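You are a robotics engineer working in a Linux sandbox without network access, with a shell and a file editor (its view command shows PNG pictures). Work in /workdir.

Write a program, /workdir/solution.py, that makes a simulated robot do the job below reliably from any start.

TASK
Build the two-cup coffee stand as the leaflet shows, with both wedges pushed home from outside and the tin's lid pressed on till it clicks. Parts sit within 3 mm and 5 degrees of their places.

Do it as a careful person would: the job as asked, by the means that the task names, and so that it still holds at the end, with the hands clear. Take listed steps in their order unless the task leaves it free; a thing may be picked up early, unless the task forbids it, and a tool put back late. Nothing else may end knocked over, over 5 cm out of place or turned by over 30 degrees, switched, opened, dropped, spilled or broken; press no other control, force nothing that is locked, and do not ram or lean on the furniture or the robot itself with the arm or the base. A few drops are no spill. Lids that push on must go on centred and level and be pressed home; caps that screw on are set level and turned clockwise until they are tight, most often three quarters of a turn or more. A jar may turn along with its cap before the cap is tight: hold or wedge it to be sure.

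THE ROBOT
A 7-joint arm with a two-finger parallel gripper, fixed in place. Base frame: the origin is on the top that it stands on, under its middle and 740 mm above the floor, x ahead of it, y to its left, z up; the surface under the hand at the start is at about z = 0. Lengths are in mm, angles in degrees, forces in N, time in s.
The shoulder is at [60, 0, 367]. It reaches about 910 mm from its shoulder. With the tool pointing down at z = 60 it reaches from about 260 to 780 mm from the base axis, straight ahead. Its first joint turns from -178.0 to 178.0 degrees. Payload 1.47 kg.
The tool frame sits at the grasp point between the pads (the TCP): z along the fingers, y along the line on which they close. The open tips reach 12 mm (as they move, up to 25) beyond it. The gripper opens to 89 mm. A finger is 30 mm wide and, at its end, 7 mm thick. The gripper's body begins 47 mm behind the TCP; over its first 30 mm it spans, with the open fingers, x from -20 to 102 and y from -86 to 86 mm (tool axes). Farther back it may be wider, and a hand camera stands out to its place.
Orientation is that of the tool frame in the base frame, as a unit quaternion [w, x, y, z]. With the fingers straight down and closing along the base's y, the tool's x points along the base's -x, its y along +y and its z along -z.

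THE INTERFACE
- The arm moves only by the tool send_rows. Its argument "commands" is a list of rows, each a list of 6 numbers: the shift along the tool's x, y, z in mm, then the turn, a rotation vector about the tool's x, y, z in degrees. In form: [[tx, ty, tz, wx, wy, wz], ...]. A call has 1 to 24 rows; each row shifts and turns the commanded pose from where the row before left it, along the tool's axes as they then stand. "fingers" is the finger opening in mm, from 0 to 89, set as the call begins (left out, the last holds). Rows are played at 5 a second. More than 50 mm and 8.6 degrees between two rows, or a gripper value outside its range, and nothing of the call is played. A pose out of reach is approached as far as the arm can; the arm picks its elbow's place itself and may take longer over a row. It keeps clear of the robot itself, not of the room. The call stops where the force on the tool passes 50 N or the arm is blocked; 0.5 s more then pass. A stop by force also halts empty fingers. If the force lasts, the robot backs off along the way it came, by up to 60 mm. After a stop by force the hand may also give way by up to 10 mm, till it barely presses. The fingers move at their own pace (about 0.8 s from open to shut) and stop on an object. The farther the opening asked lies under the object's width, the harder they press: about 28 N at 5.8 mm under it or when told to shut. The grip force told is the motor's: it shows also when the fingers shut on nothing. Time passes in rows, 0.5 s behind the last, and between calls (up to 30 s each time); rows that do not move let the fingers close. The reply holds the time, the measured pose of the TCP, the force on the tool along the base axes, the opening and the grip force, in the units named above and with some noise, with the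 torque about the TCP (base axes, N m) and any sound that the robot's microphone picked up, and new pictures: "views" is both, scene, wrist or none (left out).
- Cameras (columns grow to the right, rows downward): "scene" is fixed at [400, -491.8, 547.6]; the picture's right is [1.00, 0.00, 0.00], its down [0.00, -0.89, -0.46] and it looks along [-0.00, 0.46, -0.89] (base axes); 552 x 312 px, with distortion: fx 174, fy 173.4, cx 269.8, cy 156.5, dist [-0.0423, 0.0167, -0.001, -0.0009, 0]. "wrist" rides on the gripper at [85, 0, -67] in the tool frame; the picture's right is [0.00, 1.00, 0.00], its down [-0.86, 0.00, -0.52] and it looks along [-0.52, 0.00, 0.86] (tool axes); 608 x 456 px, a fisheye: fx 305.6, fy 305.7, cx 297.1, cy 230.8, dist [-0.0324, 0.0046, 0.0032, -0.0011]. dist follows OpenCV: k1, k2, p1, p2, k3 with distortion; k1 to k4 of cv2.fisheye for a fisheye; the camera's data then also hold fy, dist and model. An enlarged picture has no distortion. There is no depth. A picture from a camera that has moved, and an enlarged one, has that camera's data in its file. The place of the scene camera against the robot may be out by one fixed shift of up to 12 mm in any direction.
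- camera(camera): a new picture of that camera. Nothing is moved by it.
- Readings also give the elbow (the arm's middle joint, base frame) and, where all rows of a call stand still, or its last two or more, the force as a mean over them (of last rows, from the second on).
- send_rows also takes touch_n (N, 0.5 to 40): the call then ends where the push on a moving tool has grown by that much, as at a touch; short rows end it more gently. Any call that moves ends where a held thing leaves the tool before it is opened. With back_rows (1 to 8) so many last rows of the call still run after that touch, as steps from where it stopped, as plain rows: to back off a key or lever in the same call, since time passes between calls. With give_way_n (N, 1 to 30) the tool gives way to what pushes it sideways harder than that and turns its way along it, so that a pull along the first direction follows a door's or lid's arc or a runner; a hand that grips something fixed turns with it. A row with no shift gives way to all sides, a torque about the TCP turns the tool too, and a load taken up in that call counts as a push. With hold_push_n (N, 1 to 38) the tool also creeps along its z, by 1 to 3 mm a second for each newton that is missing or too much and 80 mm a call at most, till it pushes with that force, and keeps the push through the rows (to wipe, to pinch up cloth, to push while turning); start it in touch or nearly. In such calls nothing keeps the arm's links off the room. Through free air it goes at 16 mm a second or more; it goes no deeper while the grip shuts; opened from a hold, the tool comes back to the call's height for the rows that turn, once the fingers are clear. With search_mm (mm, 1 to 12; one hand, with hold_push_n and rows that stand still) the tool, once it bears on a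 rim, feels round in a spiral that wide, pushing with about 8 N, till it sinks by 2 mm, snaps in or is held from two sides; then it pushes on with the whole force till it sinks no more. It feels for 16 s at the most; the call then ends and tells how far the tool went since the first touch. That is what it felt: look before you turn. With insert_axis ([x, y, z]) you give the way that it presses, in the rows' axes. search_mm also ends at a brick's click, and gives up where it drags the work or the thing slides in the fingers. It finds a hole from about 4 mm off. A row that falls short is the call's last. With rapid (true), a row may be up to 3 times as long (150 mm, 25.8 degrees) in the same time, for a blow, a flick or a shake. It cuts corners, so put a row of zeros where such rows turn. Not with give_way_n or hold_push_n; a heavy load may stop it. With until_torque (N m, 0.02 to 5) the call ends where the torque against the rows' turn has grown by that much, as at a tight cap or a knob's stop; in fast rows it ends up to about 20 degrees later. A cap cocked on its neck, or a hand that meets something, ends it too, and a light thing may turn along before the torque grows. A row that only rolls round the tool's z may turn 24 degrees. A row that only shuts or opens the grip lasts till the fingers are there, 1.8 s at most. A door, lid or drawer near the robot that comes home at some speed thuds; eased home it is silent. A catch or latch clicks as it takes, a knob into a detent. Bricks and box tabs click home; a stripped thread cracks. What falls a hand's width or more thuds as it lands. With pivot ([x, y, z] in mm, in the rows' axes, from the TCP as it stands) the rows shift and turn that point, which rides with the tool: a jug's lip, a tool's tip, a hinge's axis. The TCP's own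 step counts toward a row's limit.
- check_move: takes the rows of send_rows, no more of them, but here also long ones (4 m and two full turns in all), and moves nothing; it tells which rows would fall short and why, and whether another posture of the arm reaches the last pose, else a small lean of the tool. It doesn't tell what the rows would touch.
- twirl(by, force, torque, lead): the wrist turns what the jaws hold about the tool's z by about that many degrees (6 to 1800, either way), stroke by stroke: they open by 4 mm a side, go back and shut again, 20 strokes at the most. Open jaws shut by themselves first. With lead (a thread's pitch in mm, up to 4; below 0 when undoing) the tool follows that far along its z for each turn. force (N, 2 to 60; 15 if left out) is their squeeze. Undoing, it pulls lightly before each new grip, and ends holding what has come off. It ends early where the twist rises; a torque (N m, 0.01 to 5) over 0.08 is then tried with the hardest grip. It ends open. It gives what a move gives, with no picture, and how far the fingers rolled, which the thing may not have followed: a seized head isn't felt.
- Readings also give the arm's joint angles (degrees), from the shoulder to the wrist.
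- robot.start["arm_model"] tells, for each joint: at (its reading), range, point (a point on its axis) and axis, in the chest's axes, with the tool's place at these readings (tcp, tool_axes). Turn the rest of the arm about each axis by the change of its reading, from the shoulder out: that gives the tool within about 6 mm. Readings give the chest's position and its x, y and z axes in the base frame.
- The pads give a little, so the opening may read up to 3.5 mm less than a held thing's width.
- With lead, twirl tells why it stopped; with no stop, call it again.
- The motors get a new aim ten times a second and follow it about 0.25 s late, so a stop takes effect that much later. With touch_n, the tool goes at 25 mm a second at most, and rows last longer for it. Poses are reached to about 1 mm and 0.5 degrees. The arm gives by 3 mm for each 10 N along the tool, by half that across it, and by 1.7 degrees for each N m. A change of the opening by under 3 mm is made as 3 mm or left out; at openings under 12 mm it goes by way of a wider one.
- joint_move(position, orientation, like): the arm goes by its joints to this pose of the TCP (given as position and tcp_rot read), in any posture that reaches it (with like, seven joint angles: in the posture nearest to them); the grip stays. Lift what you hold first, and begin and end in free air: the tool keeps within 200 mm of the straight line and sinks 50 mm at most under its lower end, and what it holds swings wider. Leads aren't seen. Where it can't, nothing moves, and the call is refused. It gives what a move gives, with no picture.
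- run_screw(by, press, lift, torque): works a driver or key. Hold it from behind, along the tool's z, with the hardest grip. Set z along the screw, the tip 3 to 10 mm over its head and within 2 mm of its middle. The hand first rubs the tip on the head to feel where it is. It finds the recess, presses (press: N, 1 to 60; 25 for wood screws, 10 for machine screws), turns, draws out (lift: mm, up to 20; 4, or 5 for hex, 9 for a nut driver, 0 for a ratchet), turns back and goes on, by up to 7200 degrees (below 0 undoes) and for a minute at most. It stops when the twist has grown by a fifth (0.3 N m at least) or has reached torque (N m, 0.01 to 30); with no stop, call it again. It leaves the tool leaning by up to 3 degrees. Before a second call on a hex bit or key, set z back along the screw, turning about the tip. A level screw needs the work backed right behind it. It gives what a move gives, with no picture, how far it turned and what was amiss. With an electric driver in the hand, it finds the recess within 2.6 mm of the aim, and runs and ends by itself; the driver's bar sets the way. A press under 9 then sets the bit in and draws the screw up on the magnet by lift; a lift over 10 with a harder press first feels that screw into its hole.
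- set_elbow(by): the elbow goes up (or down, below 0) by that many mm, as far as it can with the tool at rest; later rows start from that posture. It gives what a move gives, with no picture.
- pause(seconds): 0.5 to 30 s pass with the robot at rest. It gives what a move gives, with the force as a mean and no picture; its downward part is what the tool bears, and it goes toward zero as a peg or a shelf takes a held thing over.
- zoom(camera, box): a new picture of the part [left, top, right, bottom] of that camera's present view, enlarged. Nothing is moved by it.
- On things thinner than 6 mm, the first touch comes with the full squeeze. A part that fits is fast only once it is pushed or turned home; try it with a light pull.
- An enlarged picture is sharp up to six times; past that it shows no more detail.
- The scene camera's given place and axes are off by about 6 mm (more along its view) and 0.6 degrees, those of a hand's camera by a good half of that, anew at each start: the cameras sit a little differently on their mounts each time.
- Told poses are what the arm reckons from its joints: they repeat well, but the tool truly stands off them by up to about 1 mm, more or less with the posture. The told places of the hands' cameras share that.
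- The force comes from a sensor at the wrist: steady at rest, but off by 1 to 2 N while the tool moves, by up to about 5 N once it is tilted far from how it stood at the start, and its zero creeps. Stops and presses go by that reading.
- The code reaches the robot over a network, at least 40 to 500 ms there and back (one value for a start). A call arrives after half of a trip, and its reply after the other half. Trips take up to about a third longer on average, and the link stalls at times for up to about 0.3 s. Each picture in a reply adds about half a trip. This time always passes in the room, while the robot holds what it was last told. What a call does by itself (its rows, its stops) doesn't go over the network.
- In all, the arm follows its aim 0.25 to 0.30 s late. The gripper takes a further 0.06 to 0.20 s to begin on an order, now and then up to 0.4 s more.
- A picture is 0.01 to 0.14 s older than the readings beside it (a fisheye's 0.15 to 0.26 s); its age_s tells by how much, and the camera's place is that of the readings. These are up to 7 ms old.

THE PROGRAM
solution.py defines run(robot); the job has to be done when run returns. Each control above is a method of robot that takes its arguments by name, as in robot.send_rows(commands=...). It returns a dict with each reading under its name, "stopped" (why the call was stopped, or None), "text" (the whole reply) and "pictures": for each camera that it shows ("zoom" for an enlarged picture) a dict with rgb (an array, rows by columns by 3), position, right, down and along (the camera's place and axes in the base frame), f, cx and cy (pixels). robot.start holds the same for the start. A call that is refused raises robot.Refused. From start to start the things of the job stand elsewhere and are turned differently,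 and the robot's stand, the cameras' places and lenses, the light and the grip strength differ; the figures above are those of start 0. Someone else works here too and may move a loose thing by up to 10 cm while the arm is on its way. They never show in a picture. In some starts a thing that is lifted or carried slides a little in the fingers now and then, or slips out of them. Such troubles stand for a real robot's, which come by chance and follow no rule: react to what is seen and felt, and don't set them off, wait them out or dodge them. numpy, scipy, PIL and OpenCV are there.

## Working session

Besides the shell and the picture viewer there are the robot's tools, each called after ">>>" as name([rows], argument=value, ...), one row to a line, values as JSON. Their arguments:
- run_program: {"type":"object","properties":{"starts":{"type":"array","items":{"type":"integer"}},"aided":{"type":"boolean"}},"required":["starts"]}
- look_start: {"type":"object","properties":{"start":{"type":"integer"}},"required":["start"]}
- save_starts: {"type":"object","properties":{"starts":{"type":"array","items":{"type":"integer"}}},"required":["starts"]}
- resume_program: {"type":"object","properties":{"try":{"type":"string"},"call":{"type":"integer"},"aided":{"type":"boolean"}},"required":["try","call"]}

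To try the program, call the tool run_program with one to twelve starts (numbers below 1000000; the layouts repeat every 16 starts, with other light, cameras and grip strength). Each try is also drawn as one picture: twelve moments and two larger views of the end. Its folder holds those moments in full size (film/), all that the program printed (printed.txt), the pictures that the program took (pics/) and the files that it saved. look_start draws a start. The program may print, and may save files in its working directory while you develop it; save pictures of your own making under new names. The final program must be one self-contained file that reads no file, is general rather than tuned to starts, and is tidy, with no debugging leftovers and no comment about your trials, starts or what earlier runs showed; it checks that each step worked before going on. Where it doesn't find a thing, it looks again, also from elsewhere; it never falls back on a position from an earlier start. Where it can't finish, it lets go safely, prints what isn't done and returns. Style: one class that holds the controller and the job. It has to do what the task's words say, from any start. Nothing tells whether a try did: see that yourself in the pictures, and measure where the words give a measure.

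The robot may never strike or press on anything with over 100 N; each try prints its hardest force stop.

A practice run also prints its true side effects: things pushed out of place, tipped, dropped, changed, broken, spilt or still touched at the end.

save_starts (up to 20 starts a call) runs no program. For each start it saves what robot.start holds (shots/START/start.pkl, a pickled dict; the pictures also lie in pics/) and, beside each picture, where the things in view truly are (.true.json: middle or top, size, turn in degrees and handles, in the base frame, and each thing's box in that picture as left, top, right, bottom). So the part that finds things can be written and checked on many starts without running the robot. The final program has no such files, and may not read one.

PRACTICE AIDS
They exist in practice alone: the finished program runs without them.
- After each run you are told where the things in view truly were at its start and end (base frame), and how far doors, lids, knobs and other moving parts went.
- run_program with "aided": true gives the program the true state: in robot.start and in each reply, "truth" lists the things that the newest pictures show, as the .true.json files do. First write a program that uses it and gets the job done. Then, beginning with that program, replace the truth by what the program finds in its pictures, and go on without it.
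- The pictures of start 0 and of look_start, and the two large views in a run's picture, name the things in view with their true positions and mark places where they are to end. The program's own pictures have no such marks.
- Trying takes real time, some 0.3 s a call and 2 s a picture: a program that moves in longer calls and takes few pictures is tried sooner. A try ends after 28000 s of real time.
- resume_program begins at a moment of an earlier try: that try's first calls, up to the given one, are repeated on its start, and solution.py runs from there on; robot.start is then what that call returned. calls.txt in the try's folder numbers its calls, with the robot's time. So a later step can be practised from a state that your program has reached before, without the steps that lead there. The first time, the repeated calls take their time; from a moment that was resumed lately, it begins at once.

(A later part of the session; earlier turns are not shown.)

```bash
cd /workdir && cat src/c_class.py
```

```text
class CoffeeStand:
    """The controller and the job."""

    def __init__(self, robot):
        self.robot = robot
        model = robot.start["arm_model"]
        chest = np.array(robot.start["chest position"], float)
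        self.arm = Record(axes=unit(np.array(model["axis"], float)), points=np.array(model["point"]) + chest,
                          at=np.array(model["at"]), limits=np.array(model["range"]), tool=pose(*(model["tcp"] + chest)))
        self.arm.tool[:3, :3] = Rotation.from_matrix(np.array(model["tool_axes"]).T).as_matrix()
        self.sounds = []
        self.note(robot.start)
        self.aim = self.tool
        self.fisheye = robot.start["pictures"]["wrist"]
        self.mounts = [inv(self.tool) @ camera_pose(self.fisheye)]
        self.camera_error = np.zeros(6)
        self.things = [self.thing("robot", pose())]
        self.base = None
        self.clutter = 260
        self.held = None

    @staticmethod
    def thing(kind, T, loose=False):
        return Record(kind=kind, shape=SHAPES[kind], T=T, loose=loose, place=None)

    # ------------------------------------------------------------ the arm's reach

    def forward(self, joints):
        """The tool's pose at these joint angles, and a point on each joint's axis and its direction."""
        T, points, axes = np.eye(4), [], []
        turns = Rotation.from_rotvec(self.arm.axes * (joints - self.arm.at)[:, None], degrees=True).as_matrix()
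        for axis, point, turn in zip(self.arm.axes, self.arm.points, turns):
            points.append(apply(T, point))
            axes.append(T[:3, :3] @ axis)
            link = np.eye(4)
            link[:3, :3], link[:3, 3] = turn, point - turn @ point
            T = T @ link
        return T @ self.arm.tool, np.array(points), np.array(axes)

    def posture(self, T):
        """Joint angles for a pose, with the elbow up and room left at every joint; None where there are none."""
        low, high = self.arm.limits.T
        wrist = apply(T, [0, 0, -247]) - SHOULDER
        bearing = np.degrees(np.arctan2(wrist[1], wrist[0]))
        joints = np.array([bearing, 0, 0, 125, 0, 45, wrap(bearing + 90 - yaw_of(T @ pose(yaw=90)) + 180)])
        joints = np.clip(joints, low + 10, high - 10)
        for _ in range(40):
            tool, points, axes = self.forward(joints)
            error = np.r_[T[:3, 3] - tool[:3, 3], 3.5 * untwist(T @ inv(tool))[3:]]
            jacobian = np.radians(np.vstack([np.cross(axes, tool[:3, 3] - points).T, 200 * axes.T]))
            wish = np.array([*joints[:2], 0, *joints[3:6], np.clip(joints[6], low[6] + 25, high[6] - 25)])
            weight = np.where(wish != joints, 0.01, 0)
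            step = np.linalg.solve(jacobian.T @ jacobian + np.diag(weight + 0.004),
                                   jacobian.T @ error + weight * (wish - joints))
            joints = np.clip(joints + step * min(1, 20 / np.abs(step).max()), low, high)
            if np.abs(step).max() < 0.2:
                break
        roomy = (np.minimum(joints - low, high - joints) > [10, 10, 10, 6, 60, 10, 12]).all()
        unfolded = norm((points[5] - SHOULDER)[:2]) > 145 and joints[3] > 44
        return joints if roomy and unfolded and norm(error) < 2 else None

    def within_reach(self, T):
        """The pose, moved to or from the shoulder as far as the arm needs."""
        outward = unit((T[:3, 3] - SHOULDER) * [1, 1, 0])
        if norm((T[:3, 3] - SHOULDER)[:2]) > 450:
            outward = -outward
        for way in range(0, 200, 15):
            if self.posture(shifted(T, way * outward)) is not None:
                return shifted(T, way * outward)
        return None

    def room(self, shape, T, others, enough=25):
        """The least gap between a shape and the other things."""
        for other in others:
            enough = gap(shape, T, other.shape, other.T, enough)
        return enough

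    def others(self, *parts):
        return [thing for thing in self.things if not any(thing is part for part in parts)]

    # ------------------------------------------------------------ moves

    def note(self, reply):
        w, x, y, z = reply["tcp_rot"]
        self.tool = pose(*reply["position"])
        self.tool[:3, :3] = Rotation.from_quat([x, y, z, w]).as_matrix()
        self.width = reply["gripper_width"]
        self.force = np.array(reply["force"], float)
        self.reply = reply
        self.sounds.append(reply.get("heard"))

    def send(self, rows, **options):
        self.note(self.robot.send_rows(commands=rows, **options))
        self.carry_along()

    def carry_along(self):
        """Keeps the held part's pose up to date, and notices when it has left the fingers."""
        if self.held:
            self.held.part.T = self.tool @ self.held.T
            if self.width < self.held.width - max(2.5, 0.3 * self.held.width):
                part, self.held, self.aim = self.held.part, None, self.tool
                raise RuntimeError(f"the {part.kind} slipped out of the fingers")

    def move(self, goal, touch=None, pace=40):
        """Moves straight to the goal, with touch only till the push has grown by so much. True if it got there."""
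        start, rows = self.aim, rows_along(self.aim, goal, pace) + [[0.0] * 6]
        for first in range(0, len(rows), 24):
            self.send(rows[first:first + 24], **({"touch_n": touch} if touch else {}))
            if self.reply["stopped"] or norm(self.tool[:3, 3] - goal[:3, 3]) > 6 and first + 24 >= len(rows):
                way = goal[:3, 3] - start[:3, 3]
                self.aim = between(start, goal, np.clip((self.tool - start)[:3, 3] @ way / (way @ way + 1e-9), 0, 1))
                if norm((self.aim - self.tool)[:3, 3]) > 3:
                    self.aim = self.tool
                return False
        self.aim = goal
        return True

    def go(self, goal, touch=None, pace=40):
        """A move through what should be free air."""
        start = self.aim
        if not self.move(goal, touch, pace):
            reason = self.reply["stopped"] or "out of reach"
            self.move(shifted(self.aim, 15 * unit((start - goal)[:3, 3])))
            raise RuntimeError(f"a move ended early: {reason}")

    def feasible(self, rows):
        return "fall short" not in self.robot.check_move(commands=rows)["text"]

    def fingers(self, opening):
        self.send([[0.0] * 6] * 2, fingers=float(np.clip(opening, 0, 89)))

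    def hang(self, T):
        """How far the hand and what it holds reach below the TCP."""
        points = hand_shape(20).corners
        if self.held:
            points = np.vstack([points, apply(self.held.T, self.held.part.shape.corners)])
        return T[2, 3] - apply(T, points)[:, 2].min()

    def travel(self, goal):
        """Goes to a pose in free air, over everything that stands near the way."""
        start, way = self.aim[:2, 3], (goal - self.aim)[:2, 3]
        height = self.clutter
        for thing in self.others(self.things[0], self.held and self.held.part):
            middle = apply(thing.T, thing.shape.middle)[:2]
            nearest = start + way * np.clip((middle - start) @ way / (way @ way + 1e-9), 0, 1)
            if norm(middle - nearest) < 170 + thing.shape.radius:
                height = max(height, apply(thing.T, thing.shape.corners)[:, 2].max())
        height += 35 + max(self.hang(self.aim), self.hang(goal))
        up, over = (self.within_reach(raised(T, max(0, height - T[2, 3]))) for T in (self.aim, goal))
        if over is None:
            raise RuntimeError("a pose is out of reach")
        if up is not None and up[2, 3] > self.aim[2, 3] + 1:
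            self.go(up)
        self.swing(over)
        if norm(over - goal) > 0.01:
            self.go(goal)

    def swing(self, goal, tries=2):
        """Goes by the joints; where the arm finds no way, in two halves."""
        x, y, z, w = Rotation.from_matrix(goal[:3, :3]).as_quat()
        joints = self.posture(goal)
        if joints is None:
            raise RuntimeError("a pose is out of reach")
        try:
            self.note(self.robot.joint_move(position=goal[:3, 3].tolist(), orientation=[w, x, y, z], like=joints.tolist()))
        except self.robot.Refused as refusal:
            if norm((goal - self.aim)[:3, 3]) < 250 and self.feasible(rows_along(self.aim, goal, 150)):
                self.go(goal, pace=30)
                return
            if not tries:
                raise RuntimeError(f"the arm finds no way: {refusal}") from None
            half = self.forward((joints + self.reply["joint angles"]) / 2)[0]
            half = self.within_reach(raised(half, max(0, min(goal[2, 3], self.aim[2, 3]) - half[2, 3])))
            if half is not None:
                self.swing(half, tries - 1)
            self.swing(goal, tries - 1)
            return
        self.aim = self.tool if self.reply["stopped"] else goal
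        self.carry_along()
        if self.reply["stopped"]:
            raise RuntimeError(f"a move ended early: {self.reply['stopped']}")

    # ------------------------------------------------------------ looking

    def mount(self):
        """Where the camera is told to be on the tool."""
        return twist(np.mean([untwist(mount) for mount in self.mounts], axis=0))

    def snap(self, centre=None, radius=None):
        """A picture of the wrist camera: the whole, or enlarged to show so much round a point."""
        if centre is None:
            picture = self.robot.camera(camera="wrist")["pictures"]["wrist"]
        else:
            camera = self.tool @ self.mount() @ twist(self.camera_error)
            height, width = self.fisheye["rgb"].shape[:2]
            half = np.clip(self.fisheye["f"] * np.arctan(radius / norm(centre - camera[:3, 3])), 30, 200)
            u, v = np.clip(project(self.fisheye, camera, centre), half, [width - 1 - half, height - 1 - half])
            corners = [int(u - half), int(v - half), int(u + half), int(v + half)]
            picture = self.robot.zoom(camera="wrist", box=corners)["pictures"]["zoom"]
        told = camera_pose(picture)
        return Record(lens=picture, rgb=picture["rgb"], log=np.log(picture["rgb"].astype(np.float32) + 25), told=told,
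                      camera=told @ twist(self.camera_error), tool=self.tool, width=self.width)

    def close_up(self, part, margin=8):
        return self.snap(apply(part.T, part.shape.middle), part.shape.radius + margin)

    def viewpoint(self, point, yaw, lean, distance):
        """The tool's pose that shows a point from so far, a little over the picture's middle."""
        T = pointing_down(yaw, lean)
        sight = (T @ self.mount())[:3, :3] @ [0, -0.17, 0.985]
        return shifted(T, point - distance * sight - apply(T, self.mount()[:3, 3]))

    def overlook(self, point, side=0):
        """Takes the camera high over a point of the table, with side more from one side."""
        offset = point - SHOULDER
        bearing, reach = np.degrees(np.arctan2(offset[1], offset[0])), norm(offset[:2])
        lean = np.interp(reach, [150, 450, 800], [10, -15, -40]) if not side else np.interp(reach, [500, 800], [0, -20])
        goal = self.viewpoint(point, bearing + 180 + side, lean, 330)
        goal = self.within_reach(raised(goal, max(0, 285 - goal[2, 3])))
        if goal is None:
            raise RuntimeError("a viewpoint is out of reach")
        self.travel(goal)

    def blockers(self, part, view):
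        hand = hand_shape(round(view.width + (2 if self.held else 0)), False)
        return [(hand, view.tool, 1.5)] + [(other.shape, other.T, 0.7) for other in self.others(part)[1:]]

    def fit(self, part, T, views, frame, spread, doubts=(1.5, 1, 0.7, 0.5, 0.35, 0.3), finger_views=()):
        """Moves a pose till the part's edges lie on those of the views; gives it and how well they then match.

        The pose changes in the axes of frame, in each of its six ways by about spread at most.
        With views of the open fingers, the camera's place on the hand is fitted too.
        """
        start, change, error, calibrate = T, np.zeros(6), self.camera_error.copy(), bool(finger_views)
        stiffness = 1 / np.maximum(np.r_[spread, np.array([8, 8, 8, 1, 1, 1]) * calibrate], 1e-4) ** 2
        for turn, doubt in enumerate(doubts):
            if turn % 3 == 0:
                outlines = [(view, 1, *outline(part.shape, T, view, self.blockers(part, view))) for view in views]
                outlines += [(view, 0, *outline(FINGERTIPS, view.tool, view, [])) for view in finger_views]
            slopes, offsets, clarity, weights = [], [], [], []
            for view, moves, points, across, along in outlines:
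                if len(points) < 12:
                    continue
                at = T if moves else view.tool
                points, across, along = apply(at, points), across @ at[:3, :3].T, along @ at[:3, :3].T
                offset, clear = edge_offsets(view, points, across, along, doubt)
                slopes.append(np.hstack([moves * levers(points, across, frame), -levers(points, across, view.camera)]))
                offsets.append(offset)
                clarity.append(clear)
                weights.append(np.full(len(points), (400 if moves else 1200) / len(points)))
            if not slopes:
                return start, 0.0
            slopes, (offsets, clarity, weights) = np.vstack(slopes), map(np.concatenate, (offsets, clarity, weights))
            step = np.zeros(12)
            for _ in range(4):
                trust = weights * clarity / (1 + ((offsets - slopes @ step) / (0.5 * doubt)) ** 2)
                step = np.linalg.solve(slopes.T @ (slopes * trust[:, None]) + np.diag(stiffness),
                                       slopes.T @ (trust * offsets) - stiffness * np.r_[change, error * calibrate])
            change += step[:6]
            T = frame @ twist(change) @ inv(frame) @ start
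            if calibrate:
                self.camera_error = error = error + step[6:]
                for view in [*views, *finger_views]:
                    view.camera = view.told @ twist(error)
        self.last = Record(slopes=slopes[:, :6] * spread, offsets=offsets - slopes @ step, clarity=clarity, weights=weights, outlines=outlines)
        return T, np.mean((np.abs(offsets - slopes @ step) < 0.4) & (clarity > 0))

    def search(self, part, view, frame, reach, turns):
        """The likeliest few poses of a part that may have shifted in frame's xy plane and turned about its z."""
        distance = norm(apply(part.T, part.shape.middle) - view.camera[:3, 3])
        maps, scale = edge_maps(view, distance / view.lens["f"])
        steps = np.arange(-reach, reach + 0.1, 1.0)
        shifts = np.stack(np.meshgrid(steps, steps), -1).reshape(-1, 2)
        found = []
        for turn in turns:
            T = frame @ pose(yaw=turn) @ inv(frame) @ part.T
            points, across, _ = outline(part.shape, T, view, self.blockers(part, view))
            if len(points) < 12:
                continue
            every = 1 + len(points) // 200
            points, across = apply(T, points[::every]), across[::every] @ T[:3, :3].T
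            pixels = project(view.lens, view.camera, points)
            normal, by_x, by_y = (project(view.lens, view.camera, points + way) - pixels
                                  for way in (across, frame[:3, 0], frame[:3, 1]))
            direction = np.round(np.arctan2(normal[:, 1], normal[:, 0]) * 8 / np.pi).astype(int) % 8
            moved = (pixels + 0.5 + shifts[:, None, :1] * by_x + shifts[:, None, 1:] * by_y) * scale
            u, v = np.moveaxis(np.clip(moved, 0, np.array(maps.shape[:0:-1]) - 1).astype(int), -1, 0)
            scores = maps[direction, v, u].mean(1) - 0.04 * norm(shifts, axis=1) / reach
            for rank in range(2):
                best = scores.argmax()
                found.append((scores[best] - 0.03 * rank, shifted(T, frame[:3, :2] @ shifts[best])))
                scores[norm(shifts - shifts[best], axis=1) < 2.5] = -1
        return [T for _, T in sorted(found, key=lambda pair: -pair[0])[:3 + len(turns)]]

    def measure(self, part, view, reach=5, turns=(0,), spread=(3, 3, 0, 0, 0, 3), frame=None, least=0.45):
        """Updates a part's pose from a view. False if its edges are not there."""
        frame = pose(*apply(part.T, part.shape.middle)) if frame is None else frame
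        starts = [part.T] + (self.search(part, view, frame, reach, turns) if reach else [])
        fits = [self.fit(part, T, [view], frame, spread) for T in starts]
        T, share = max(fits, key=lambda fit: fit[1] + 0.02 * (fit is fits[0]))
        self.last_fit = Record(T=T, share=share)
        if share < least:
            return False
        part.T = T
        return True

    def calibrate(self):
        """Finds how the camera truly sits on the hand, from views of the base all round."""
        base, views = self.base, []
        offset = base.T[:3, 3] - SHOULDER
        bearing = np.degrees(np.arctan2(offset[1], offset[0]))
        for side, lean, distance in ((-125, -20, 330), (-50, 0, 350), (15, 20, 380), (115, -15, 340)):
            goal = self.within_reach(self.viewpoint(base.T[:3, 3], bearing + 180 + side, lean, distance))
            if goal is None:
                continue
            self.travel(goal)
            views += [self.snap(apply(base.T, [0, y, 0]), 112) for y in (-80, 80)]
            self.mounts.append(inv(self.tool) @ views[-1].told)
        best = Record(share=0, T=base.T, error=np.zeros(6))
        for start in (pose(), pose(), pose(4, 4), pose(-4, -4), pose(4, -4), pose(-4, 4)):
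            T, share = self.fit(base, best.T @ start, views, best.T, (20, 20, 0.2, 0, 0, 5),
                                (5, 5, 4, 3, 3, 2, 2, 1.5, 1, 1, 0.7, 0.5, 0.4, 0.3, 0.3), calibrate=True)
            if share > best.share + 0.01:
                best = Record(share=share, T=pose(*T[:2, 3], BASE_TOP, yaw_of(T)), error=self.camera_error)
        self.last_fit = best
        base.T, self.camera_error = best.T, best.error * (best.share > 0.6)
        return best.share > 0.6

    # ------------------------------------------------------------ finding

    def scan(self, points, side=0):
        """Whole pictures from over these points of the table."""
        views = []
        self.fingers(89)
        for point in points:
            self.overlook(np.r_[point, 0], side)
            views.append(self.snap())
            views[-1].colours = colour_maps(views[-1].rgb)
        return views

    def confirm(self, part, side=0):
        """Looks from above whether a part is about where it is thought to be, and measures it."""
        if part is self.base and len(self.mounts) == 1:
            return self.calibrate()
        self.overlook(apply(part.T, part.shape.middle), side)
        turns = np.array(TURNS.get(part.kind, (0, 1.5, -1.5)))
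        turns = np.r_[turns, turns + 180] if part.kind == "wedge" else turns
        return self.measure(part, self.close_up(part, 22), reach=12, turns=turns, least=0.45 if part.kind in RACKS else 0.6)

    def locate(self, part, views):
        """Finds a part in whole pictures by its colours, and makes sure of it by its edges."""
        was = part.T
        for view in views:
            view.camera = view.told @ twist(self.camera_error)
        for part.T in likely_poses(part.kind, views, self.others(part)[1:]):
            if self.confirm(part):
                return True
        part.T = was
        return False

    def find(self, part, views):
        """Finds a part in the views, or else all over the table from other sides."""
        if not (self.locate(part, views) or any(self.locate(part, self.scan(SCAN, side)) for side in (60, -60))):
            raise RuntimeError(f"the {part.kind} is nowhere to be seen")

    def find_again(self, part):
        """Finds a part that does not show where it was."""
        last = part.T[:2, 3]
        for side in (0, 60, -60):
            if part.kind in LOOKS and self.locate(part, self.scan([last], side)) or self.confirm(part, side):
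                return
        if part.kind not in LOOKS:
            raise RuntimeError(f"the {part.kind} is nowhere to be seen")
        self.find(part, self.scan(SCAN))

    def survey(self):
        """Finds the base, the two racks with what they hold, and the loose parts."""
        def discover(kind):
            part = self.thing(kind, pose(z=-1000), loose=kind not in RESTS_AT)
            self.things.append(part)
            self.base = self.base or part
            self.find(part, views)

        views = self.scan(SCAN)
        discover("base")
        for name, held in RACKS.items():
            discover(name)
            rack = self.things.pop()
            self.things += [self.thing(kind, rack.T @ place) for kind, place in held]
        self.clutter = 120
        for kind in ("board", "lid", "tin", "cup", "cup", "dish", "dish", "collar", "collar", "wedge", "wedge"):
            discover(kind)
        self.map_table()
```

```bash
cd /workdir && cat src/d_job.py
```

```text
    # ------------------------------------------------------------ planning

    def hover(self, T):
        """The pose from which the hand comes down to T."""
        return self.within_reach(T @ pose(z=-85))

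    def grip_room(self, grip, T, others, opening=None):
        """The room that the hand has at the tool pose T and on its way there; below 0 where it cannot get there."""
        opened, shut = hand_shape(opening or grip.opening), hand_shape(grip.width)
        if apply(T, shut.corners)[:, 2].min() < 1 or apply(T, opened.pieces[-3])[:, 2].min() < 8:
            return -1
        if self.posture(T) is None or self.posture(T @ pose(z=-25)) is None or self.hover(T) is None:
            return -1
        room = self.room(opened, T, others)
        for shape, at in ((shut, T), (opened, T @ pose(z=-25)), (opened, self.hover(T))):
            if room > 0:
                room = self.room(shape, at, others, room)
        return room

    def strain(self, T):
        """A cost for a wrist that is wound far round."""
        return max(0, abs(self.posture(T)[6]) - 60) / 25

    def spins(self, part, grip):
        """The turn about its own axis that a part is best put in with, or None if the hand has no room there."""
        options = []
        for spin in range(0, 360, 30) if part.kind in ROUND else (0,):
            T = self.base.T @ part.place @ pose(yaw=spin) @ grip.T
            over = raised(T, 60)
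            if part.kind == "wedge":
                T, over = (shifted(at, -back * (self.base.T @ part.place)[:3, 0]) for at, back in ((T, 18), (over, 50)))
            room = self.grip_room(grip, T, self.others(part), grip.width + 6)
            if room > 0.3 and self.posture(over) is not None:
                options.append((self.strain(T) - min(room, 12), spin))
        return min(options)[1] if options else None

    def choose_grip(self, part, refused, to_place=True):
        """The best grip for a part where it lies now."""
        best, least = None, np.inf
        for number, grip in enumerate(grips_for(part.kind)):
            if grip.cost >= least:
                break
            if number in refused:
                continue
            room = self.grip_room(grip, part.T @ grip.T, self.others(part))
            if room < 1:
                continue
            cost = grip.cost + 2 * max(0, 10 - room) + self.strain(part.T @ grip.T)
            if cost < least:
                grip.number = number
                grip.spin = self.spins(part, grip) if grip.final and to_place else None
                cost += 30 * (grip.final and to_place and grip.spin is None)
            if cost < least:
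                best, least = grip, cost
        if best is None:
            raise RuntimeError(f"the hand has no room to take the {part.kind}")
        return best

    def free_spot(self, part, grip):
        """A pose on the table, near the part, where it can be put with this grip and taken again with a final one."""
        others = self.others(part)
        to_come = others + [self.thing(kind, self.base.T @ place) for kind, place in STEPS]
        dragged = part.kind == "board"
        spots = np.stack(np.meshgrid(np.arange(-300, 700, 20), np.arange(-800, 800, 20)), -1).reshape(-1, 2)
        spots = spots[(depth_outside(np.c_[spots, 0 * spots[:, 0]], self.table if dragged else self.field) < 0)
                      & (norm(spots - SHOULDER[:2], axis=1) > (230 if dragged else 400))
                      & (norm(spots - SHOULDER[:2], axis=1) < 620)]
        spots = spots[np.argsort(norm(spots - part.T[:2, 3], axis=1))]
        finals = [final for final in grips_for(part.kind) if final.final and not final.lean]
        turns = (0, 10, -10, 20, -20) if dragged else sorted(range(-150, 181, 30), key=abs)
        for wanted in (8, 3) if dragged else (45, 25, 12):
            for spot in spots:
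                for turn in turns:
                    T = pose(*spot, 0, yaw_of(part.T) + turn)
                    if self.room(part.shape, T, to_come, wanted) < wanted:
                        if dragged:
                            continue
                        break
                    if dragged and min(self.room(part.shape, between(part.T, T, share), others) for share in (.3, .6)) < 2:
                        continue
                    if (self.grip_room(grip, T @ grip.T, others) > min(wanted, 10) - 2
                            and any(self.grip_room(final, T @ final.T, to_come) > min(wanted, 20) - 2 for final in finals)):
                        return T
        raise RuntimeError(f"there is no free spot for the {part.kind}")

    # ------------------------------------------------------------ taking

    def pick(self, part, to_place=True):
        """Takes a part and lifts it clear; gives the grip."""
        refused = set()
        for _ in range(6):
            grip = self.choose_grip(part, refused, to_place)
            planned = part.T
            self.fingers(grip.opening)
            self.travel(self.hover(part.T @ grip.T))
            if not self.measure(part, self.close_up(part, 14), reach=8, turns=TURNS.get(part.kind, (0,))):
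                self.find_again(part)
                continue
            if norm((part.T - planned)[:3, 3]) > 6:
                continue
            T = part.T @ grip.T
            rows = rows_along(self.aim, T @ pose(z=-25), 20) + rows_along(T @ pose(z=-25), T, 13)
            if not self.feasible(rows):
                refused.add(grip.number)
                continue
            hover = self.aim
            if self.move(T @ pose(z=-25), touch=4) and self.move(T, touch=4) and self.grasp(part, grip):
                return grip
            self.fingers(grip.opening)
            self.move(self.aim @ pose(z=-25))
            self.move(hover)
        raise RuntimeError(f"the {part.kind} could not be taken")

    def grasp(self, part, grip):
        """Shuts the fingers on the part if it is still between them."""
        planned = part.T
        if not self.measure(part, self.close_up(part), reach=0, spread=(1, 1, 0, 0, 0, 1)):
            return False
        if norm((part.T - planned)[:3, 3]) > 2.5:
            return False
        self.fingers(0)
        if not grip.width - 5.5 < self.width < grip.width + 2.5:
            return False
        in_hand = inv(self.tool) @ part.T
        in_hand[1, 3] -= (in_hand @ grip.T)[1, 3]
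        self.held = Record(part=part, T=in_hand, width=self.width, grip=grip, origin=part.T)
        return True

    def lift(self, part):
        """Draws the held part out of where it stands and backs away with it."""
        height = 12 if part.loose else {"sock": 100, "upright": 26, "rail": 20}.get(part.kind, 26)
        part.loose = True
        self.go(raised(self.aim, height), pace=8)
        self.go(self.hover(self.aim) if self.held.grip.lean > 0 else self.within_reach(raised(self.aim, 60)), pace=25)

    def measure_held(self):
        """Measures how the part sits in the fingers, where it may have slid or swung between the pads."""
        part, grip = self.held.part, self.held.grip
        pads = self.tool @ pose(z=tip_reach(grip.width) - 8, roll=90)
        view, spread = self.close_up(part, 12), (2, 2, 0.3, 0.3, 0.3, 2)
        if not (self.measure(part, view, 5, (0, -3, 3), spread, pads, least=0.75)
                or self.measure(part, view, 14, range(-21, 22, 3), spread, pads)):
            raise RuntimeError(f"the {part.kind} is not seen in the fingers")
        self.held.T = inv(self.tool) @ part.T

    def release(self):
        """Lets go, and takes the hand back along the fingers."""
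        grip, self.held = self.held.grip, None
        self.fingers(grip.width + 7)
        self.go(self.aim @ pose(z=-25), pace=12)
        self.fingers(grip.opening)
        self.go(self.within_reach(self.aim @ pose(z=-55)))

    def fetch(self, part, grip):
        """Sets the part just taken down at a free spot."""
        spot = self.free_spot(part, grip)
        goal = spot @ inv(self.held.T)
        if part.kind == "board":
            self.go(raised(goal, 0.5), pace=8)
        else:
            self.lift(part)
            self.travel(self.hover(goal))
            self.measure_held()
            goal = spot @ inv(self.held.T)
            self.go(goal @ pose(z=-25), touch=4)
            self.go(raised(goal, 4), touch=4)
            self.move(raised(goal, -0.5), touch=3, pace=1.5)
        self.release()
        part.T = pose(*part.T[:2, 3], 0, yaw_of(part.T))

    # ------------------------------------------------------------ putting in

    def placed(self, kind, near):
        """The parts of a kind that are on the stand, the nearest to a pose first."""
        parts = [thing for thing in self.things if thing.kind == kind and thing.place is not None]
        return sorted(parts, key=lambda part: norm((part.place - near)[:3, 3]))

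    def seat_of(self, part):
        """Where a part has to go, measured on what it goes into."""
        kind, nominal = part.kind, self.base.T @ part.place
        if kind in ("rail", "board"):
            return nominal
        holder = {"cup": "dish", "lid": "tin", "wedge": "upright", "crest": "board", "collar": "board",
                  "sock": "collar"}.get(kind)
        if holder is None:
            self.measure(self.base, self.snap(nominal[:3, 3], 85), reach=0, spread=(1, 1, 0, 0, 0, 0.1), frame=nominal)
            return self.base.T @ part.place
        holder = self.placed(holder, part.place)[0]
        self.measure(holder, self.snap(nominal[:3, 3], 60), reach=0, spread=(1, 1, 0, 0, 0, 0.1), frame=nominal)
        seat = holder.T @ inv(holder.place) @ part.place
        return shifted(nominal, (seat - nominal)[:3, 3]) if holder.kind in ROUND else seat

    def put(self, part):
        """Carries the held part to its seat, feels it in and presses it home."""
        fit, spin = FITS[part.kind], pose(yaw=self.held.grip.spin)
        seat = self.base.T @ part.place @ spin
        self.travel(raised(seat, fit.depth + 45) @ inv(self.held.T))
        self.measure_held()
        self.go(raised(seat, fit.depth + 14) @ inv(self.held.T), touch=4)
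        seat = self.seat_of(part) @ spin
        self.measure_held()
        self.sounds = []
        self.feel_in(part, seat)
        self.press(fit.push)
        self.release()
        part.T = seat

    def seated(self, part):
        """Looks whether a part sits in its place."""
        seat = part.T
        if not self.measure(part, self.close_up(part), reach=8, spread=(2, 2, 1, 1, 1, 2)):
            return False
        off = untwist(inv(seat) @ part.T)
        self.report(part, off)
        return True

    def feel_in(self, part, seat):
        """Lowers the held part; where it catches on a rim, lifts it a little and tries beside that."""
        fit = FITS[part.kind]
        goal, level, steps = seat @ inv(self.held.T), fit.depth, (9, 6, 4, 2)
        for beside in SEARCH:
            for height in steps:
                self.go(raised(goal, level + height), touch=6)
                miss = apply(seat, [*beside, fit.lead]) - apply(part.T, [0, 0, fit.lead])
                goal = shifted(goal, 0.6 * miss * [1, 1, 0])
            self.move(raised(goal, -2), touch=4, pace=2 if level < 20 else 3.5)
            level, steps = (part.T - seat)[2, 3], (2.5, 1.5)
            if level < fit.inside:
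                return
        raise RuntimeError(f"the {part.kind} does not go in")

    def press(self, push):
        """Presses down till the push has grown by so much."""
        self.move(raised(self.aim, -0.6 * push - 8), touch=push, pace=1 + push / 30)

    def put_wedge(self, part):
        """Slides the held wedge's tip into its hole, as far as it goes freely."""
        seat = self.base.T @ part.place
        self.travel(seat @ pose(-46, 0, 50) @ inv(self.held.T))
        self.measure_held()
        self.go(seat @ pose(-46, 0, 12) @ inv(self.held.T), touch=4)
        seat = self.seat_of(part)
        self.measure_held()
        for beside in (0, 1.5, -1.5, 3, -3):
            self.go(seat @ pose(-43, beside, 1.2) @ inv(self.held.T), touch=4)
            self.move(seat @ pose(-24, beside, 1.2) @ inv(self.held.T), touch=3, pace=2.5)
            if (inv(seat) @ part.T)[0, 3] > -27:
                break
        else:
            raise RuntimeError("the wedge does not go in")
        self.release()
        part.T = seat @ pose(-24)
        self.measure(part, self.close_up(part), reach=8, spread=(2, 1, 1, 1, 1, 2))
        self.squeeze_home(part, seat)

    def squeeze_home(self, part, seat):
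        """Squeezes a wedge home against its tenon, since a plain push would slide the whole stand.

        The hand leans, so that the outer finger pushes low on the head while the inner one clears the wedge's tip.
        """
        def astride(opening, lean, slack=0):
            sine, cosine = np.sin(np.radians(lean)), np.cos(np.radians(lean))
            height = max(4, 14 - opening * sine)
            outer_tip = pose(18 + slack - (opening - (23.5 - height) * sine) / cosine, 0, height, pitch=-lean)
            return seat @ outer_tip @ pose(opening / 2) @ attitude @ pose(z=-tip_reach(opening))

        def squeeze(lean, home):
            widths, under = [np.inf] * 3, 7
            while self.width > home + 0.8 and widths[-3] - self.width > 0.7:
                widths.append(self.width)
                goal = astride(max(self.width - 3.5, home), lean)
                self.send(rows_along(self.aim, goal, 40) + [[0.0] * 6], fingers=self.width - under)
                self.aim, under = goal, min(12, under + 2 * (widths[-1] - self.width < 1.5))

        attitude = pointing_down(yaw_of(inv(seat) @ self.aim) + 180)
        self.fingers(80)
        self.go(raised(astride(80, 11, 4), 30))
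        self.go(astride(80, 11, 4), touch=4)
        self.go(astride(80, 11, 1))
        for _ in range(3):
            squeeze(11, 36.5)
            self.fingers(self.width + 6)
            self.go(astride(self.width, 0, 2))
            squeeze(0, 34)
            self.fingers(0)
            home = self.width < 34.8
            self.fingers(self.width + 12)
            if home:
                break
            self.go(astride(self.width, 11, 2))
        self.go(raised(self.aim, 65))
        part.T = seat

    # ------------------------------------------------------------ the job

    def install(self, kind, place):
        """Takes the nearest part of a kind to its place, and tries again till it is seen to sit there."""
        parts = [thing for thing in self.things if thing.kind == kind and thing.place is None]
        part = min(parts, key=lambda thing: norm((thing.T - self.base.T @ place)[:2, 3]))
        part.place = place
        for _ in range(8):
            try:
                if not self.held:
                    grip = self.pick(part)
                    if grip.spin is None:
                        self.fetch(part, grip)
                        continue
                    self.lift(part)
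                (self.put_wedge if kind == "wedge" else self.put)(part)
                if self.seated(part):
                    return
            except RuntimeError as trouble:
                self.recover(part, trouble)
        raise RuntimeError(f"the {kind} is not in its place")

    def recover(self, part, trouble):
        """Backs away after a trouble, and looks for the part if it is no longer in the hand."""
        print(f"Trying again, since {trouble}.")
        self.aim = self.tool
        self.move(self.within_reach(raised(self.aim, 40)), touch=15)
        if not self.held:
            self.find_again(part)

    def clear_wedges(self):
        """Takes the wedges away from where the growing stand would leave the hand no room."""
        for wedge in [thing for thing in self.things if thing.kind == "wedge"]:
            self.fetch(wedge, self.pick(wedge, to_place=False))

    def build(self):
        self.survey()
        for number, (kind, place) in enumerate(STEPS):
            if number == 2:
                self.clear_wedges()
            self.install(kind, place)

    def map_table(self):
        """Notes where there is known to be table: among all the things, and among the loose small ones."""
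        self.table, self.field = (
            np.insert(ConvexHull(np.vstack([ring(40, 0, *thing.T[:2, 3], 8)[:, :2] for thing in things])).equations, 2, 0, 1)
            for things in (self.things[1:], [thing for thing in self.things if thing.loose and thing.kind != "board"]))
```

```bash
cd /workdir && cat src/dev.py src/dev_run.py src/z_run.py mk.sh log.sh sheet.py ed.py off2.py offline.py tools.py m6.py m7.py; ls runs | tail -30
```

```text
import pickle, os, time, traceback, builtins
LOG = open("log.txt", "w", buffering=1)
def print(*a, **k): builtins.print(*a, file=LOG)
np.set_printoptions(precision=2, suppress=True, linewidth=220)
NAMES = {"dish": "drip dish", "cup": "enamel cup", "upright": "stand upright", "wedge": "locking wedge", "collar": "brass collar",
         "sock": "flannel coffee sock", "rail": "name rail", "board": "stand top board", "crest": "painted crest", "scoop": "wooden coffee scoop"}


def six(T):
    return np.r_[T[:3, 3], Rotation.from_matrix(T[:3, :3]).as_euler("ZYX", degrees=True)]


class Spy:
    def __init__(s, robot):
        s.r = robot; s.start = robot.start; s.Refused = robot.Refused; s.n = RESUME[1] if RESUME else 0; s.truth = None

    def __getattr__(s, name):
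        def call(**k):
            try: rep = getattr(s.r, name)(**k)
            except s.Refused as e:
                print("   REFUSED", name, str(e)[:150], np.round(k.get("position", 0)), np.round(k.get("like", 0))); raise
            finally: s.n += 1
            if rep.get("truth"): s.truth = rep["truth"]
            extra = {a: b for a, b in rep.items() if a not in ("stopped", "text", "t", "position", "tcp_rot", "force", "moment", "gripper_width", "finger_force", "joint angles", "elbow", "chest position", "chest axes", "pictures", "truth", "mean force", "joints allow a turn about the tool's z of")}
            if name == "check_move":
                if "short" in rep["text"]: print("   check:", rep["text"][:250], list(rep))
            elif "position" in rep and (VERBOSE or rep["stopped"] or extra or "hold_push_n" in k):
                opts = {a: b for a, b in k.items() if a in ("touch_n", "hold_push_n", "search_mm", "fingers")}
                print(f"   #{s.n} t{rep['t']} {name[:5]} {opts} p{rep['position']} F{rep['force']} w{rep['gripper_width']}/{rep['finger_force']} q{np.round(rep['joint angles']).astype(int).tolist()}", (rep["stopped"] or "")[:75], {a: b for a, b in extra.items() if not a.startswith("stopped")} or "")
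            return rep
        return call


class Dev(CoffeeStand):
    count = 0

    def snap(self, *a, **k):
        v = super().snap(*a, **k)
        self.count += 1; v.number = self.count
        if SAVE:
            d = dict(vars(v)); d.pop("log"); d.pop("colours", 0); d["lens"] = {a: b for a, b in v.lens.items() if a != "rgb"}
            d["rgb"] = cv2.imencode(".jpg", v.rgb[..., ::-1], [cv2.IMWRITE_JPEG_QUALITY, 97, cv2.IMWRITE_JPEG_SAMPLING_FACTOR, cv2.IMWRITE_JPEG_SAMPLING_FACTOR_444])[1]
            d["things"] = [(t.kind, t.T, t.place) for t in self.things]; d["held"] = bool(self.held); d["truth"] = self.robot.truth
            pickle.dump(d, open(f"v{self.count:03d}.pkl", "wb"))
        return v

    def measure(self, part, view, *a, **k):
        was = part.T; t = time.process_time()
        ok = super().measure(part, view, *a, **k)
        T = self.last_fit.T
        rel = k.get("frame") if self.held and self.held.part is part else None
        d = untwist(inv(rel) @ T @ inv(was) @ rel) if rel is not None else untwist(inv(was) @ T)
        print(f" v{view.number} {'held ' if rel is not None else ''}{part.kind} {'ok' if ok else 'MISS'} {self.last_fit.share:.2f} at {six(T)} d {d} ({time.process_time() - t:.1f}s)")
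        if SAVE:
            im = np.ascontiguousarray((255 * (view.rgb / 255.) ** 0.7).astype(np.uint8)[..., ::-1])
            P = outline(part.shape, T, view, self.blockers(part, view))[0]
            for uv in project(view.lens, view.camera, apply(T, P)):
                cv2.circle(im, tuple(int(x * 16) for x in uv), 14, (0, 255, 0) if ok else (255, 0, 255), -1, cv2.LINE_AA, 4)
            cv2.putText(im, f"v{view.number} {part.kind} {self.last_fit.share:.2f}", (5, 22), 0, 0.7, (0, 255, 255), 2)
            cv2.imwrite(f"f{view.number:03d}{part.kind}.jpg", im)
            pickle.dump(dict(kind=part.kind, was=was, T=T, index=[t is part for t in self.things].index(True), a=a, k=k), open(f"f{view.number:03d}{part.kind}.pkl", "wb"))
        return ok

    def choose_grip(self, part, *a, **k):
        g = super().choose_grip(part, *a, **k)
        print(f" grip {part.kind} #{g.number} lean {g.lean} yaw {wrap(yaw_of(part.T @ g.T) + 180):.0f} spin {g.spin} room {self.grip_room(g, part.T @ g.T, self.others(part)):.1f}")
        return g

    def free_spot(self, part, *a):
        t = time.process_time(); T = super().free_spot(part, *a); print(" spot", six(T), round(time.process_time() - t, 1)); return T

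    def calibrate(self):
        was = six(self.base.T); ok = super().calibrate(); print(" cal", self.camera_error, six(self.base.T), round(self.last_fit.share, 2), "from", was); return ok

    def press(self, *a, **k):
        if self.held: print("  before press", six(inv(self.base.T @ self.held.part.place) @ self.held.part.T), a, k)
        r = super().press(*a, **k)
        
        if self.held: print("  after press", six(inv(self.base.T @ self.held.part.place) @ self.held.part.T))
        return r

    def checkpoint(self, name):
        state = {a: b for a, b in vars(self).items() if a not in ("robot", "reply", "fisheye")}
        shapes = [t.shape for t in self.things]
        for t in self.things: t.shape = None
        pickle.dump(state, open(f"state{self.robot.n}.pkl", "wb"))
        for t, s in zip(self.things, shapes): t.shape = s
        print(f"== {name}: call {self.robot.n} t {self.reply['t']} cpu {time.process_time():.0f}")

    def find_again(self, part):
        print("FIND AGAIN", part.kind, six(part.T)); super().find_again(part); print("FOUND", six(part.T))

    def report(self, part, off):
        print("  SEATED", part.kind, off, "nominal", untwist(inv(self.base.T @ part.place) @ part.T)[:3], [x for x in self.sounds if x])

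    def squeeze_home(self, *a):
        global VERBOSE
        was, VERBOSE = VERBOSE, 1
        try: super().squeeze_home(*a)
        finally: VERBOSE = was

    def recover(self, part, trouble):
        print("TROUBLE", self.robot.n, self.reply["t"], trouble, "|", self.reply["text"][:300].replace("\n", " "))
        builtins.print("trouble", self.robot.n, str(trouble)[:70])
        super().recover(part, trouble)

    def build(self):
        if RESUME:
            vars(self).update(pickle.loads(STATE))
            for t in self.things: t.shape = SHAPES[t.kind]
        else:
            self.survey(); self.next = 0
            for t in self.things[1:]: print("  thing", t.kind, np.r_[apply(t.T, t.shape.middle), yaw_of(t.T)].round(1))
        todo = [(k, p) for k, p in STEPS[:2]] + [("clear", None)] + STEPS[2:]
        while self.next < min(len(todo), STOP):
            kind, place = todo[self.next]
            self.fingers(self.width)
            self.checkpoint(f"{self.next} {kind}")
            if kind == "clear": self.clear_wedges()
            else: self.install(kind, place)
            self.next += 1
        self.fingers(self.width)
        self.checkpoint("end")


def run(robot):
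    spy = Spy(robot)
    if RESUME:
        spy.start = dict(robot.start, pictures={"wrist": dict(LENS, rgb=np.zeros((456, 608, 3), np.uint8))})
    d = Dev(spy)
    try: d.build()
    except Exception as e:
        print(traceback.format_exc()); builtins.print("FAILED at", getattr(d, "next", None), spy.n, repr(e)[:150])


def run(robot):
    CoffeeStand(robot).build()
#!/bin/bash
# usage: mk.sh 'RESUME=None;STOP=99;...' [files]
cd /workdir/src
{ cat a_geometry.py b_vision.py b2_colour.py c_class.py d_job.py; echo; echo "RESUME=None;STOP=99;VERBOSE=0;SAVE=1;LAYOUT=0;EXTRA=[]"; echo "$1"
python - "$1" <<'P'
import sys,pickle,numpy as np
RESUME=None; exec(sys.argv[1])
if RESUME:
    print('STATE =',open(f'/workdir/runs/{RESUME[0]}/state{RESUME[1]}.pkl','rb').read())
    w=pickle.load(open('/workdir/shots/0/start.pkl','rb'))['pictures']['wrist']
    print('LENS =',{k:np.array(v).tolist() for k,v in w.items() if k!='rgb'})
P
cat dev.py ${2:-dev_run.py}; } > ../solution.py
python -m py_compile ../solution.py
#!/bin/bash
# log.sh RUN START [width]
cut -c1-${3:-200} /workdir/runs/$(printf %03d $1)_start$2/log.txt | sed 's/stopped in row \([0-9]*\): the force on the tool changed by as much as was asked; th\?/TOUCH\1/'
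import sys,glob,cv2
from tools import montage
r,st=sys.argv[1].split(':'); d=f'runs/{int(r):03d}_start{st}'; fs=[]
for a in sys.argv[2].split(','):
    if a[0].isdigit():
        lo,hi=(a.split('-')+[a])[:2]
        for n in range(int(lo),int(hi)+1): fs+=sorted(glob.glob(f'{d}/f{n:03d}*.jpg'))
    else: fs+=sorted(glob.glob(f'{d}/f*{a}.jpg'))
montage([cv2.imread(f)[...,::-1] for f in fs],int(sys.argv[3]) if len(sys.argv)>3 else 4,'tmp/a.png',float(sys.argv[4]) if len(sys.argv)>4 else 0.7)
def sub(path, old, new, count=1):
    path='/workdir/src/'+path
    s=open(path).read(); assert s.count(old)>=1, (path, old); open(path,'w').write(s.replace(old,new) if count==0 else s.replace(old,new,count))
def cut(path, start, end, new):
    path='/workdir/src/'+path
    s=open(path).read(); i=s.index(start); j=s.index(end,i) if end else len(s); open(path,'w').write(s[:i]+new+s[j:])
A,B,B2,C,D='a_geometry.py','b_vision.py','b2_colour.py','c_class.py','d_job.py'
from offline import *
def loadview(run, n, err=np.zeros(6)):
    d = tools.pk(f'{run}/v{n:03d}.pkl'); rgb = np.ascontiguousarray(cv2.imdecode(d['rgb'], 1)[..., ::-1])
    v = Record(**d); v.rgb = rgb; v.lens = dict(d['lens'], rgb=rgb); v.log = np.log(rgb.astype(np.float32) + 25)
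    v.saved_camera = v.camera; v.camera = v.told @ twist(err); return v
def overlay(c, part, T, view, col=(0,255,0), im=None):
    if im is None: im = np.ascontiguousarray(tools.gam(view.rgb))
    P = outline(part.shape, T, view, c.blockers(part, view))[0]
    for uv in project(view.lens, view.camera, apply(T, P)):
        cv2.circle(im, tuple(int(x * 16) for x in uv), 11, col, -1, cv2.LINE_AA, 4)
    return im
import sys,time,glob,json,pickle,os
src=''.join(open(f'/workdir/src/{f}').read() for f in ('a_geometry.py','b_vision.py','b2_colour.py','c_class.py','d_job.py'))
open('/workdir/tmp/core.py','w').write(src); sys.path.insert(0,'/workdir/tmp')
from core import *
import tools
np.set_printoptions(precision=2,suppress=True,linewidth=200)
def six(T): return np.r_[T[:3, 3], Rotation.from_matrix(T[:3, :3]).as_euler("ZYX", degrees=True)]
def layout(s):
    c=CoffeeStand(Record(start=tools.load(s))); L=100*(s==5); F={}
    for f in glob.glob(f'/workdir/shots/{s}/pics/*.true.json'):
        for t in json.load(open(f))['things']: F[(t['name'],tuple(t['centre']))]=t
    c.base=c.thing('base',pose(315,-250+L,BASE_TOP)); c.things.append(c.base)
    for t in F.values():
        kind=[k for k in SHAPES if t["name"].split()[-1]==k]
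        if not kind or kind[0]=='base': continue
        kind=kind[0]; T=pose(*t["centre"][:2],0,t["yaw"]+(0 if kind=="wedge" else 90))@pose(*(-SHAPES[kind].middle*[1,1,0]))
        T[2,3]={"scoop":5,"upright":22.5,"rail":12,"crest":24.5,"sock":110}.get(kind,0)
        c.things.append(c.thing(kind,T,T[2,3]==0))
    c.things+=[c.thing("parts rack",pose(375,95+L,12)),c.thing("sock rack",pose(460,-585+L,110))]
    c.map_table(); return c
def simulate(c,verbose=True):
    out=[]
    def take(part,to_place):
        for _ in range(3):
            try:
                g=c.choose_grip(part,set(),to_place)
                if g.spin is None:
                    room=c.grip_room(g,part.T@g.T,c.others(part)); t=time.time()
                    part.T=c.free_spot(part,g); out.append(f'{part.kind}[#{g.number} l{g.lean} r{room:.0f}->{part.T[0,3]:.0f},{part.T[1,3]:.0f} {time.time()-t:.0f}s]')
                    if not to_place: return
                else:
                    room=c.grip_room(g,part.T@g.T,c.others(part))
                    if g.lean or room<8 or (g.number and part.kind not in ROUND): out.append(f'{part.kind}(#{g.number} l{g.lean} r{room:.0f})')
                    part.T=c.base.T@part.place; return
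            except RuntimeError as e:
                out.append(f'!!{e} {part.T[:2,3].round()}')
                if to_place: part.T=c.base.T@part.place
                return
    for n,(kind,place) in enumerate(STEPS):
        if n==2:
            for w in [t for t in c.things if t.kind=='wedge']: take(w,False)
        parts=[t for t in c.things if t.kind==kind and t.place is None]
        if not parts: c.things.append(c.thing(kind,c.base.T@place)); c.things[-1].place=place; continue
        part=min(parts,key=lambda t:norm((t.T-c.base.T@place)[:2,3])); part.place=place; take(part,True)
    return ' '.join(out)
if __name__=='__main__':
    for s in range(16):
        t=time.time(); print(s,simulate(layout(s)),f'{time.time()-t:.0f}s',flush=True)
import pickle, json, numpy as np, cv2
def load(s): return pickle.load(open(f'/workdir/shots/{s}/start.pkl','rb'))
def truth(s):
    return json.load(open(f'/workdir/shots/{s}/pics/000_wrist.true.json'))['things']
def montage(ims, cols, path, scale=1.0):
    ims=[cv2.resize(i,None,fx=scale,fy=scale,interpolation=cv2.INTER_AREA if scale<1 else cv2.INTER_CUBIC) if scale!=1 else i for i in ims]
    h=max(i.shape[0] for i in ims); w=max(i.shape[1] for i in ims)
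    rows=(len(ims)+cols-1)//cols
    out=np.zeros((rows*h,cols*w,3),np.uint8)
    for k,i in enumerate(ims):
        if i.ndim==2: i=np.dstack([i]*3)
        out[(k//cols)*h:(k//cols)*h+i.shape[0],(k%cols)*w:(k%cols)*w+i.shape[1]]=i
    cv2.imwrite(path,out[...,::-1])
def pk(path): return pickle.load(open(path,'rb'))
def proj(p,P):
    P=np.asarray(P,float)-p['position']
    x,y,z=P@p['right'],P@p['down'],P@p['along']
    if p.get('model')=='fisheye':
        r=np.hypot(x,y)+1e-9; th=np.arctan2(r,z); k=p['dist']
        td=th*(1+k[0]*th**2+k[1]*th**4+k[2]*th**6+k[3]*th**8)
        return np.stack([p['f']*td*x/r+p['cx'],p['fy']*td*y/r+p['cy']],-1)
    x=x/z;y=y/z
    if p.get('model')=='radial':
        k=p['dist']; r2=x*x+y*y; g=1+k[0]*r2+k[1]*r2**2+k[4]*r2**3
        x,y=x*g+2*k[2]*x*y+k[3]*(r2+2*x*x),y*g+k[2]*(r2+2*y*y)+2*k[3]*x*y
    return np.stack([p['f']*x+p['cx'],p.get('fy',p['f'])*y+p['cy']],-1)
def ray(p,uv):
    uv=np.asarray(uv,float)
    x=(uv[...,0]-p['cx'])/p['f']; y=(uv[...,1]-p['cy'])/p.get('fy',p['f'])
    if p.get('model')=='fisheye':
        td=np.hypot(x,y)+1e-9; th=td.copy(); k=p['dist']
        for _ in range(10): th=td/(1+k[0]*th**2+k[1]*th**4+k[2]*th**6+k[3]*th**8)
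        x,y,z=x/td*np.sin(th),y/td*np.sin(th),np.cos(th)
    else: z=np.ones_like(x)
    d=x[...,None]*p['right']+y[...,None]*p['down']+z[...,None]*p['along']
    return d/np.linalg.norm(d,axis=-1,keepdims=True)
def hit(p,uv,z):
    d=ray(p,uv); return p['position']+d*((z-p['position'][2])/d[...,2])[...,None]
def plane(p,o,u,v,w,h,res):
    a,b=np.meshgrid(np.arange(int(w/res))*res,np.arange(int(h/res))*res)
    P=np.array(o,float)+a[...,None]*np.array(u,float)+b[...,None]*np.array(v,float)
    m=proj(p,P).astype(np.float32)
    ok=(m[...,0]>=1)&(m[...,1]>=1)&(m[...,0]<p['rgb'].shape[1]-2)&(m[...,1]<p['rgb'].shape[0]-2)
    return cv2.remap(p['rgb'],m[...,0],m[...,1],cv2.INTER_CUBIC),ok
def stitch(ps,o,u,v,w,h,res):
    out=None
    for p in ps:
        im,ok=plane(p,o,u,v,w,h,res)
        if out is None: out=im*0
        out[ok]=im[ok]
    return out
def save(path,im): cv2.imwrite(path,im[...,::-1] if im.ndim==3 else im)
def grid(im,x0,y0,res,step=10,sx=1,sy=1,lab=2):
    im=im.copy(); ov=im.copy()
    for k in range(-100,100):
        u=int(round((k*step-x0)*sx/res)); v=int(round((k*step-y0)*sy/res))
        if 0<=u<im.shape[1]: cv2.line(ov,(u,0),(u,im.shape[0]),(0,255,255),1)
        if 0<=v<im.shape[0]: cv2.line(ov,(0,v),(im.shape[1],v),(0,255,255),1)
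    im=cv2.addWeighted(im,0.8,ov,0.2,0)
    for k in range(-100,100,lab):
        u=int(round((k*step-x0)*sx/res)); v=int(round((k*step-y0)*sy/res))
        if 0<=u<im.shape[1]: cv2.putText(im,str(k*step),(u-12,12),0,0.4,(255,255,0),1)
        if 0<=v<im.shape[0]: cv2.putText(im,str(k*step),(0,v+4),0,0.4,(255,255,0),1)
    return im
def gam(a,g=0.7): return np.clip((a/255.)**g*255,0,255).astype(np.uint8)
from off2 import *
import re
out={}
for r in sorted(glob.glob('runs/029_start*'))+sorted(glob.glob('runs/027_start*')):
    m=re.search(r' cal \[(.*?)\] \[(.*?)\] \S+ from \[(.*?)\]',open(r+'/log.txt').read()); err,b,b0=[np.array(g.split(),float) for g in m.groups()]
    c=CoffeeStand(Record(start=tools.load(0))); base=c.thing('base',pose(*b0[:4])); c.things.append(base); c.base=base
    fv=[loadview(r,n) for n in (2,3,4)]; views=[loadview(r,n) for n in range(5,13)]
    t=time.time()
    T,s=c.fit(base,base.T,views,base.T,(20,20,.2,0,0,5),(5,5,4,3,3,2,2,1.5,1,1,.7,.5,.4,.3,.3),finger_views=fv)
    n=sum(len(o[2]) for o in c.last.outlines if o[1]); L=c.last
    print(r,c.camera_error,six(T)[:4],'was',err,round(s,2),'fing',np.mean(np.abs(L.offsets[n:])<.25).round(2),round(time.time()-t))
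    out[r]=c.camera_error
pickle.dump(out,open('tmp/cal.pkl','wb'))
from off2 import *
cal=tools.pk('tmp/cal.pkl'); ims=[]
for r in ('runs/029_start6','runs/029_start7'):
 for n in (2,3,4):
  v=loadview(r,n,cal[r]); print(v.width)
  im=np.ascontiguousarray((255*(v.rgb/255.)**0.5).astype(np.uint8)); s=3
  im=cv2.resize(im,None,fx=s,fy=s,interpolation=cv2.INTER_CUBIC)
  P=outline(FINGERTIPS,v.tool,v,[])[0]
  for uv in project(v.lens,v.camera,apply(v.tool,P)): cv2.circle(im,tuple(int(((x+.5)*s-.5)*16) for x in uv),12,(0,255,0),-1,cv2.LINE_AA,4)
  ims.append(np.hstack([im[780:1180,400:700],im[780:1180,1130:1430]]))
tools.montage(ims,3,'tmp/a.png',1)
025_start1
025_start10
025_start11
025_start12
025_start2
025_start3
025_start4
025_start5
025_start6
025_start7
025_start8
025_start9
026_start13
026_start14
026_start15
027_start1
027_start2
027_start3
028_start3
029_start1
029_start10
029_start11
029_start12
029_start4
029_start5
029_start6
029_start7
029_start8
029_start9
030_start7
```

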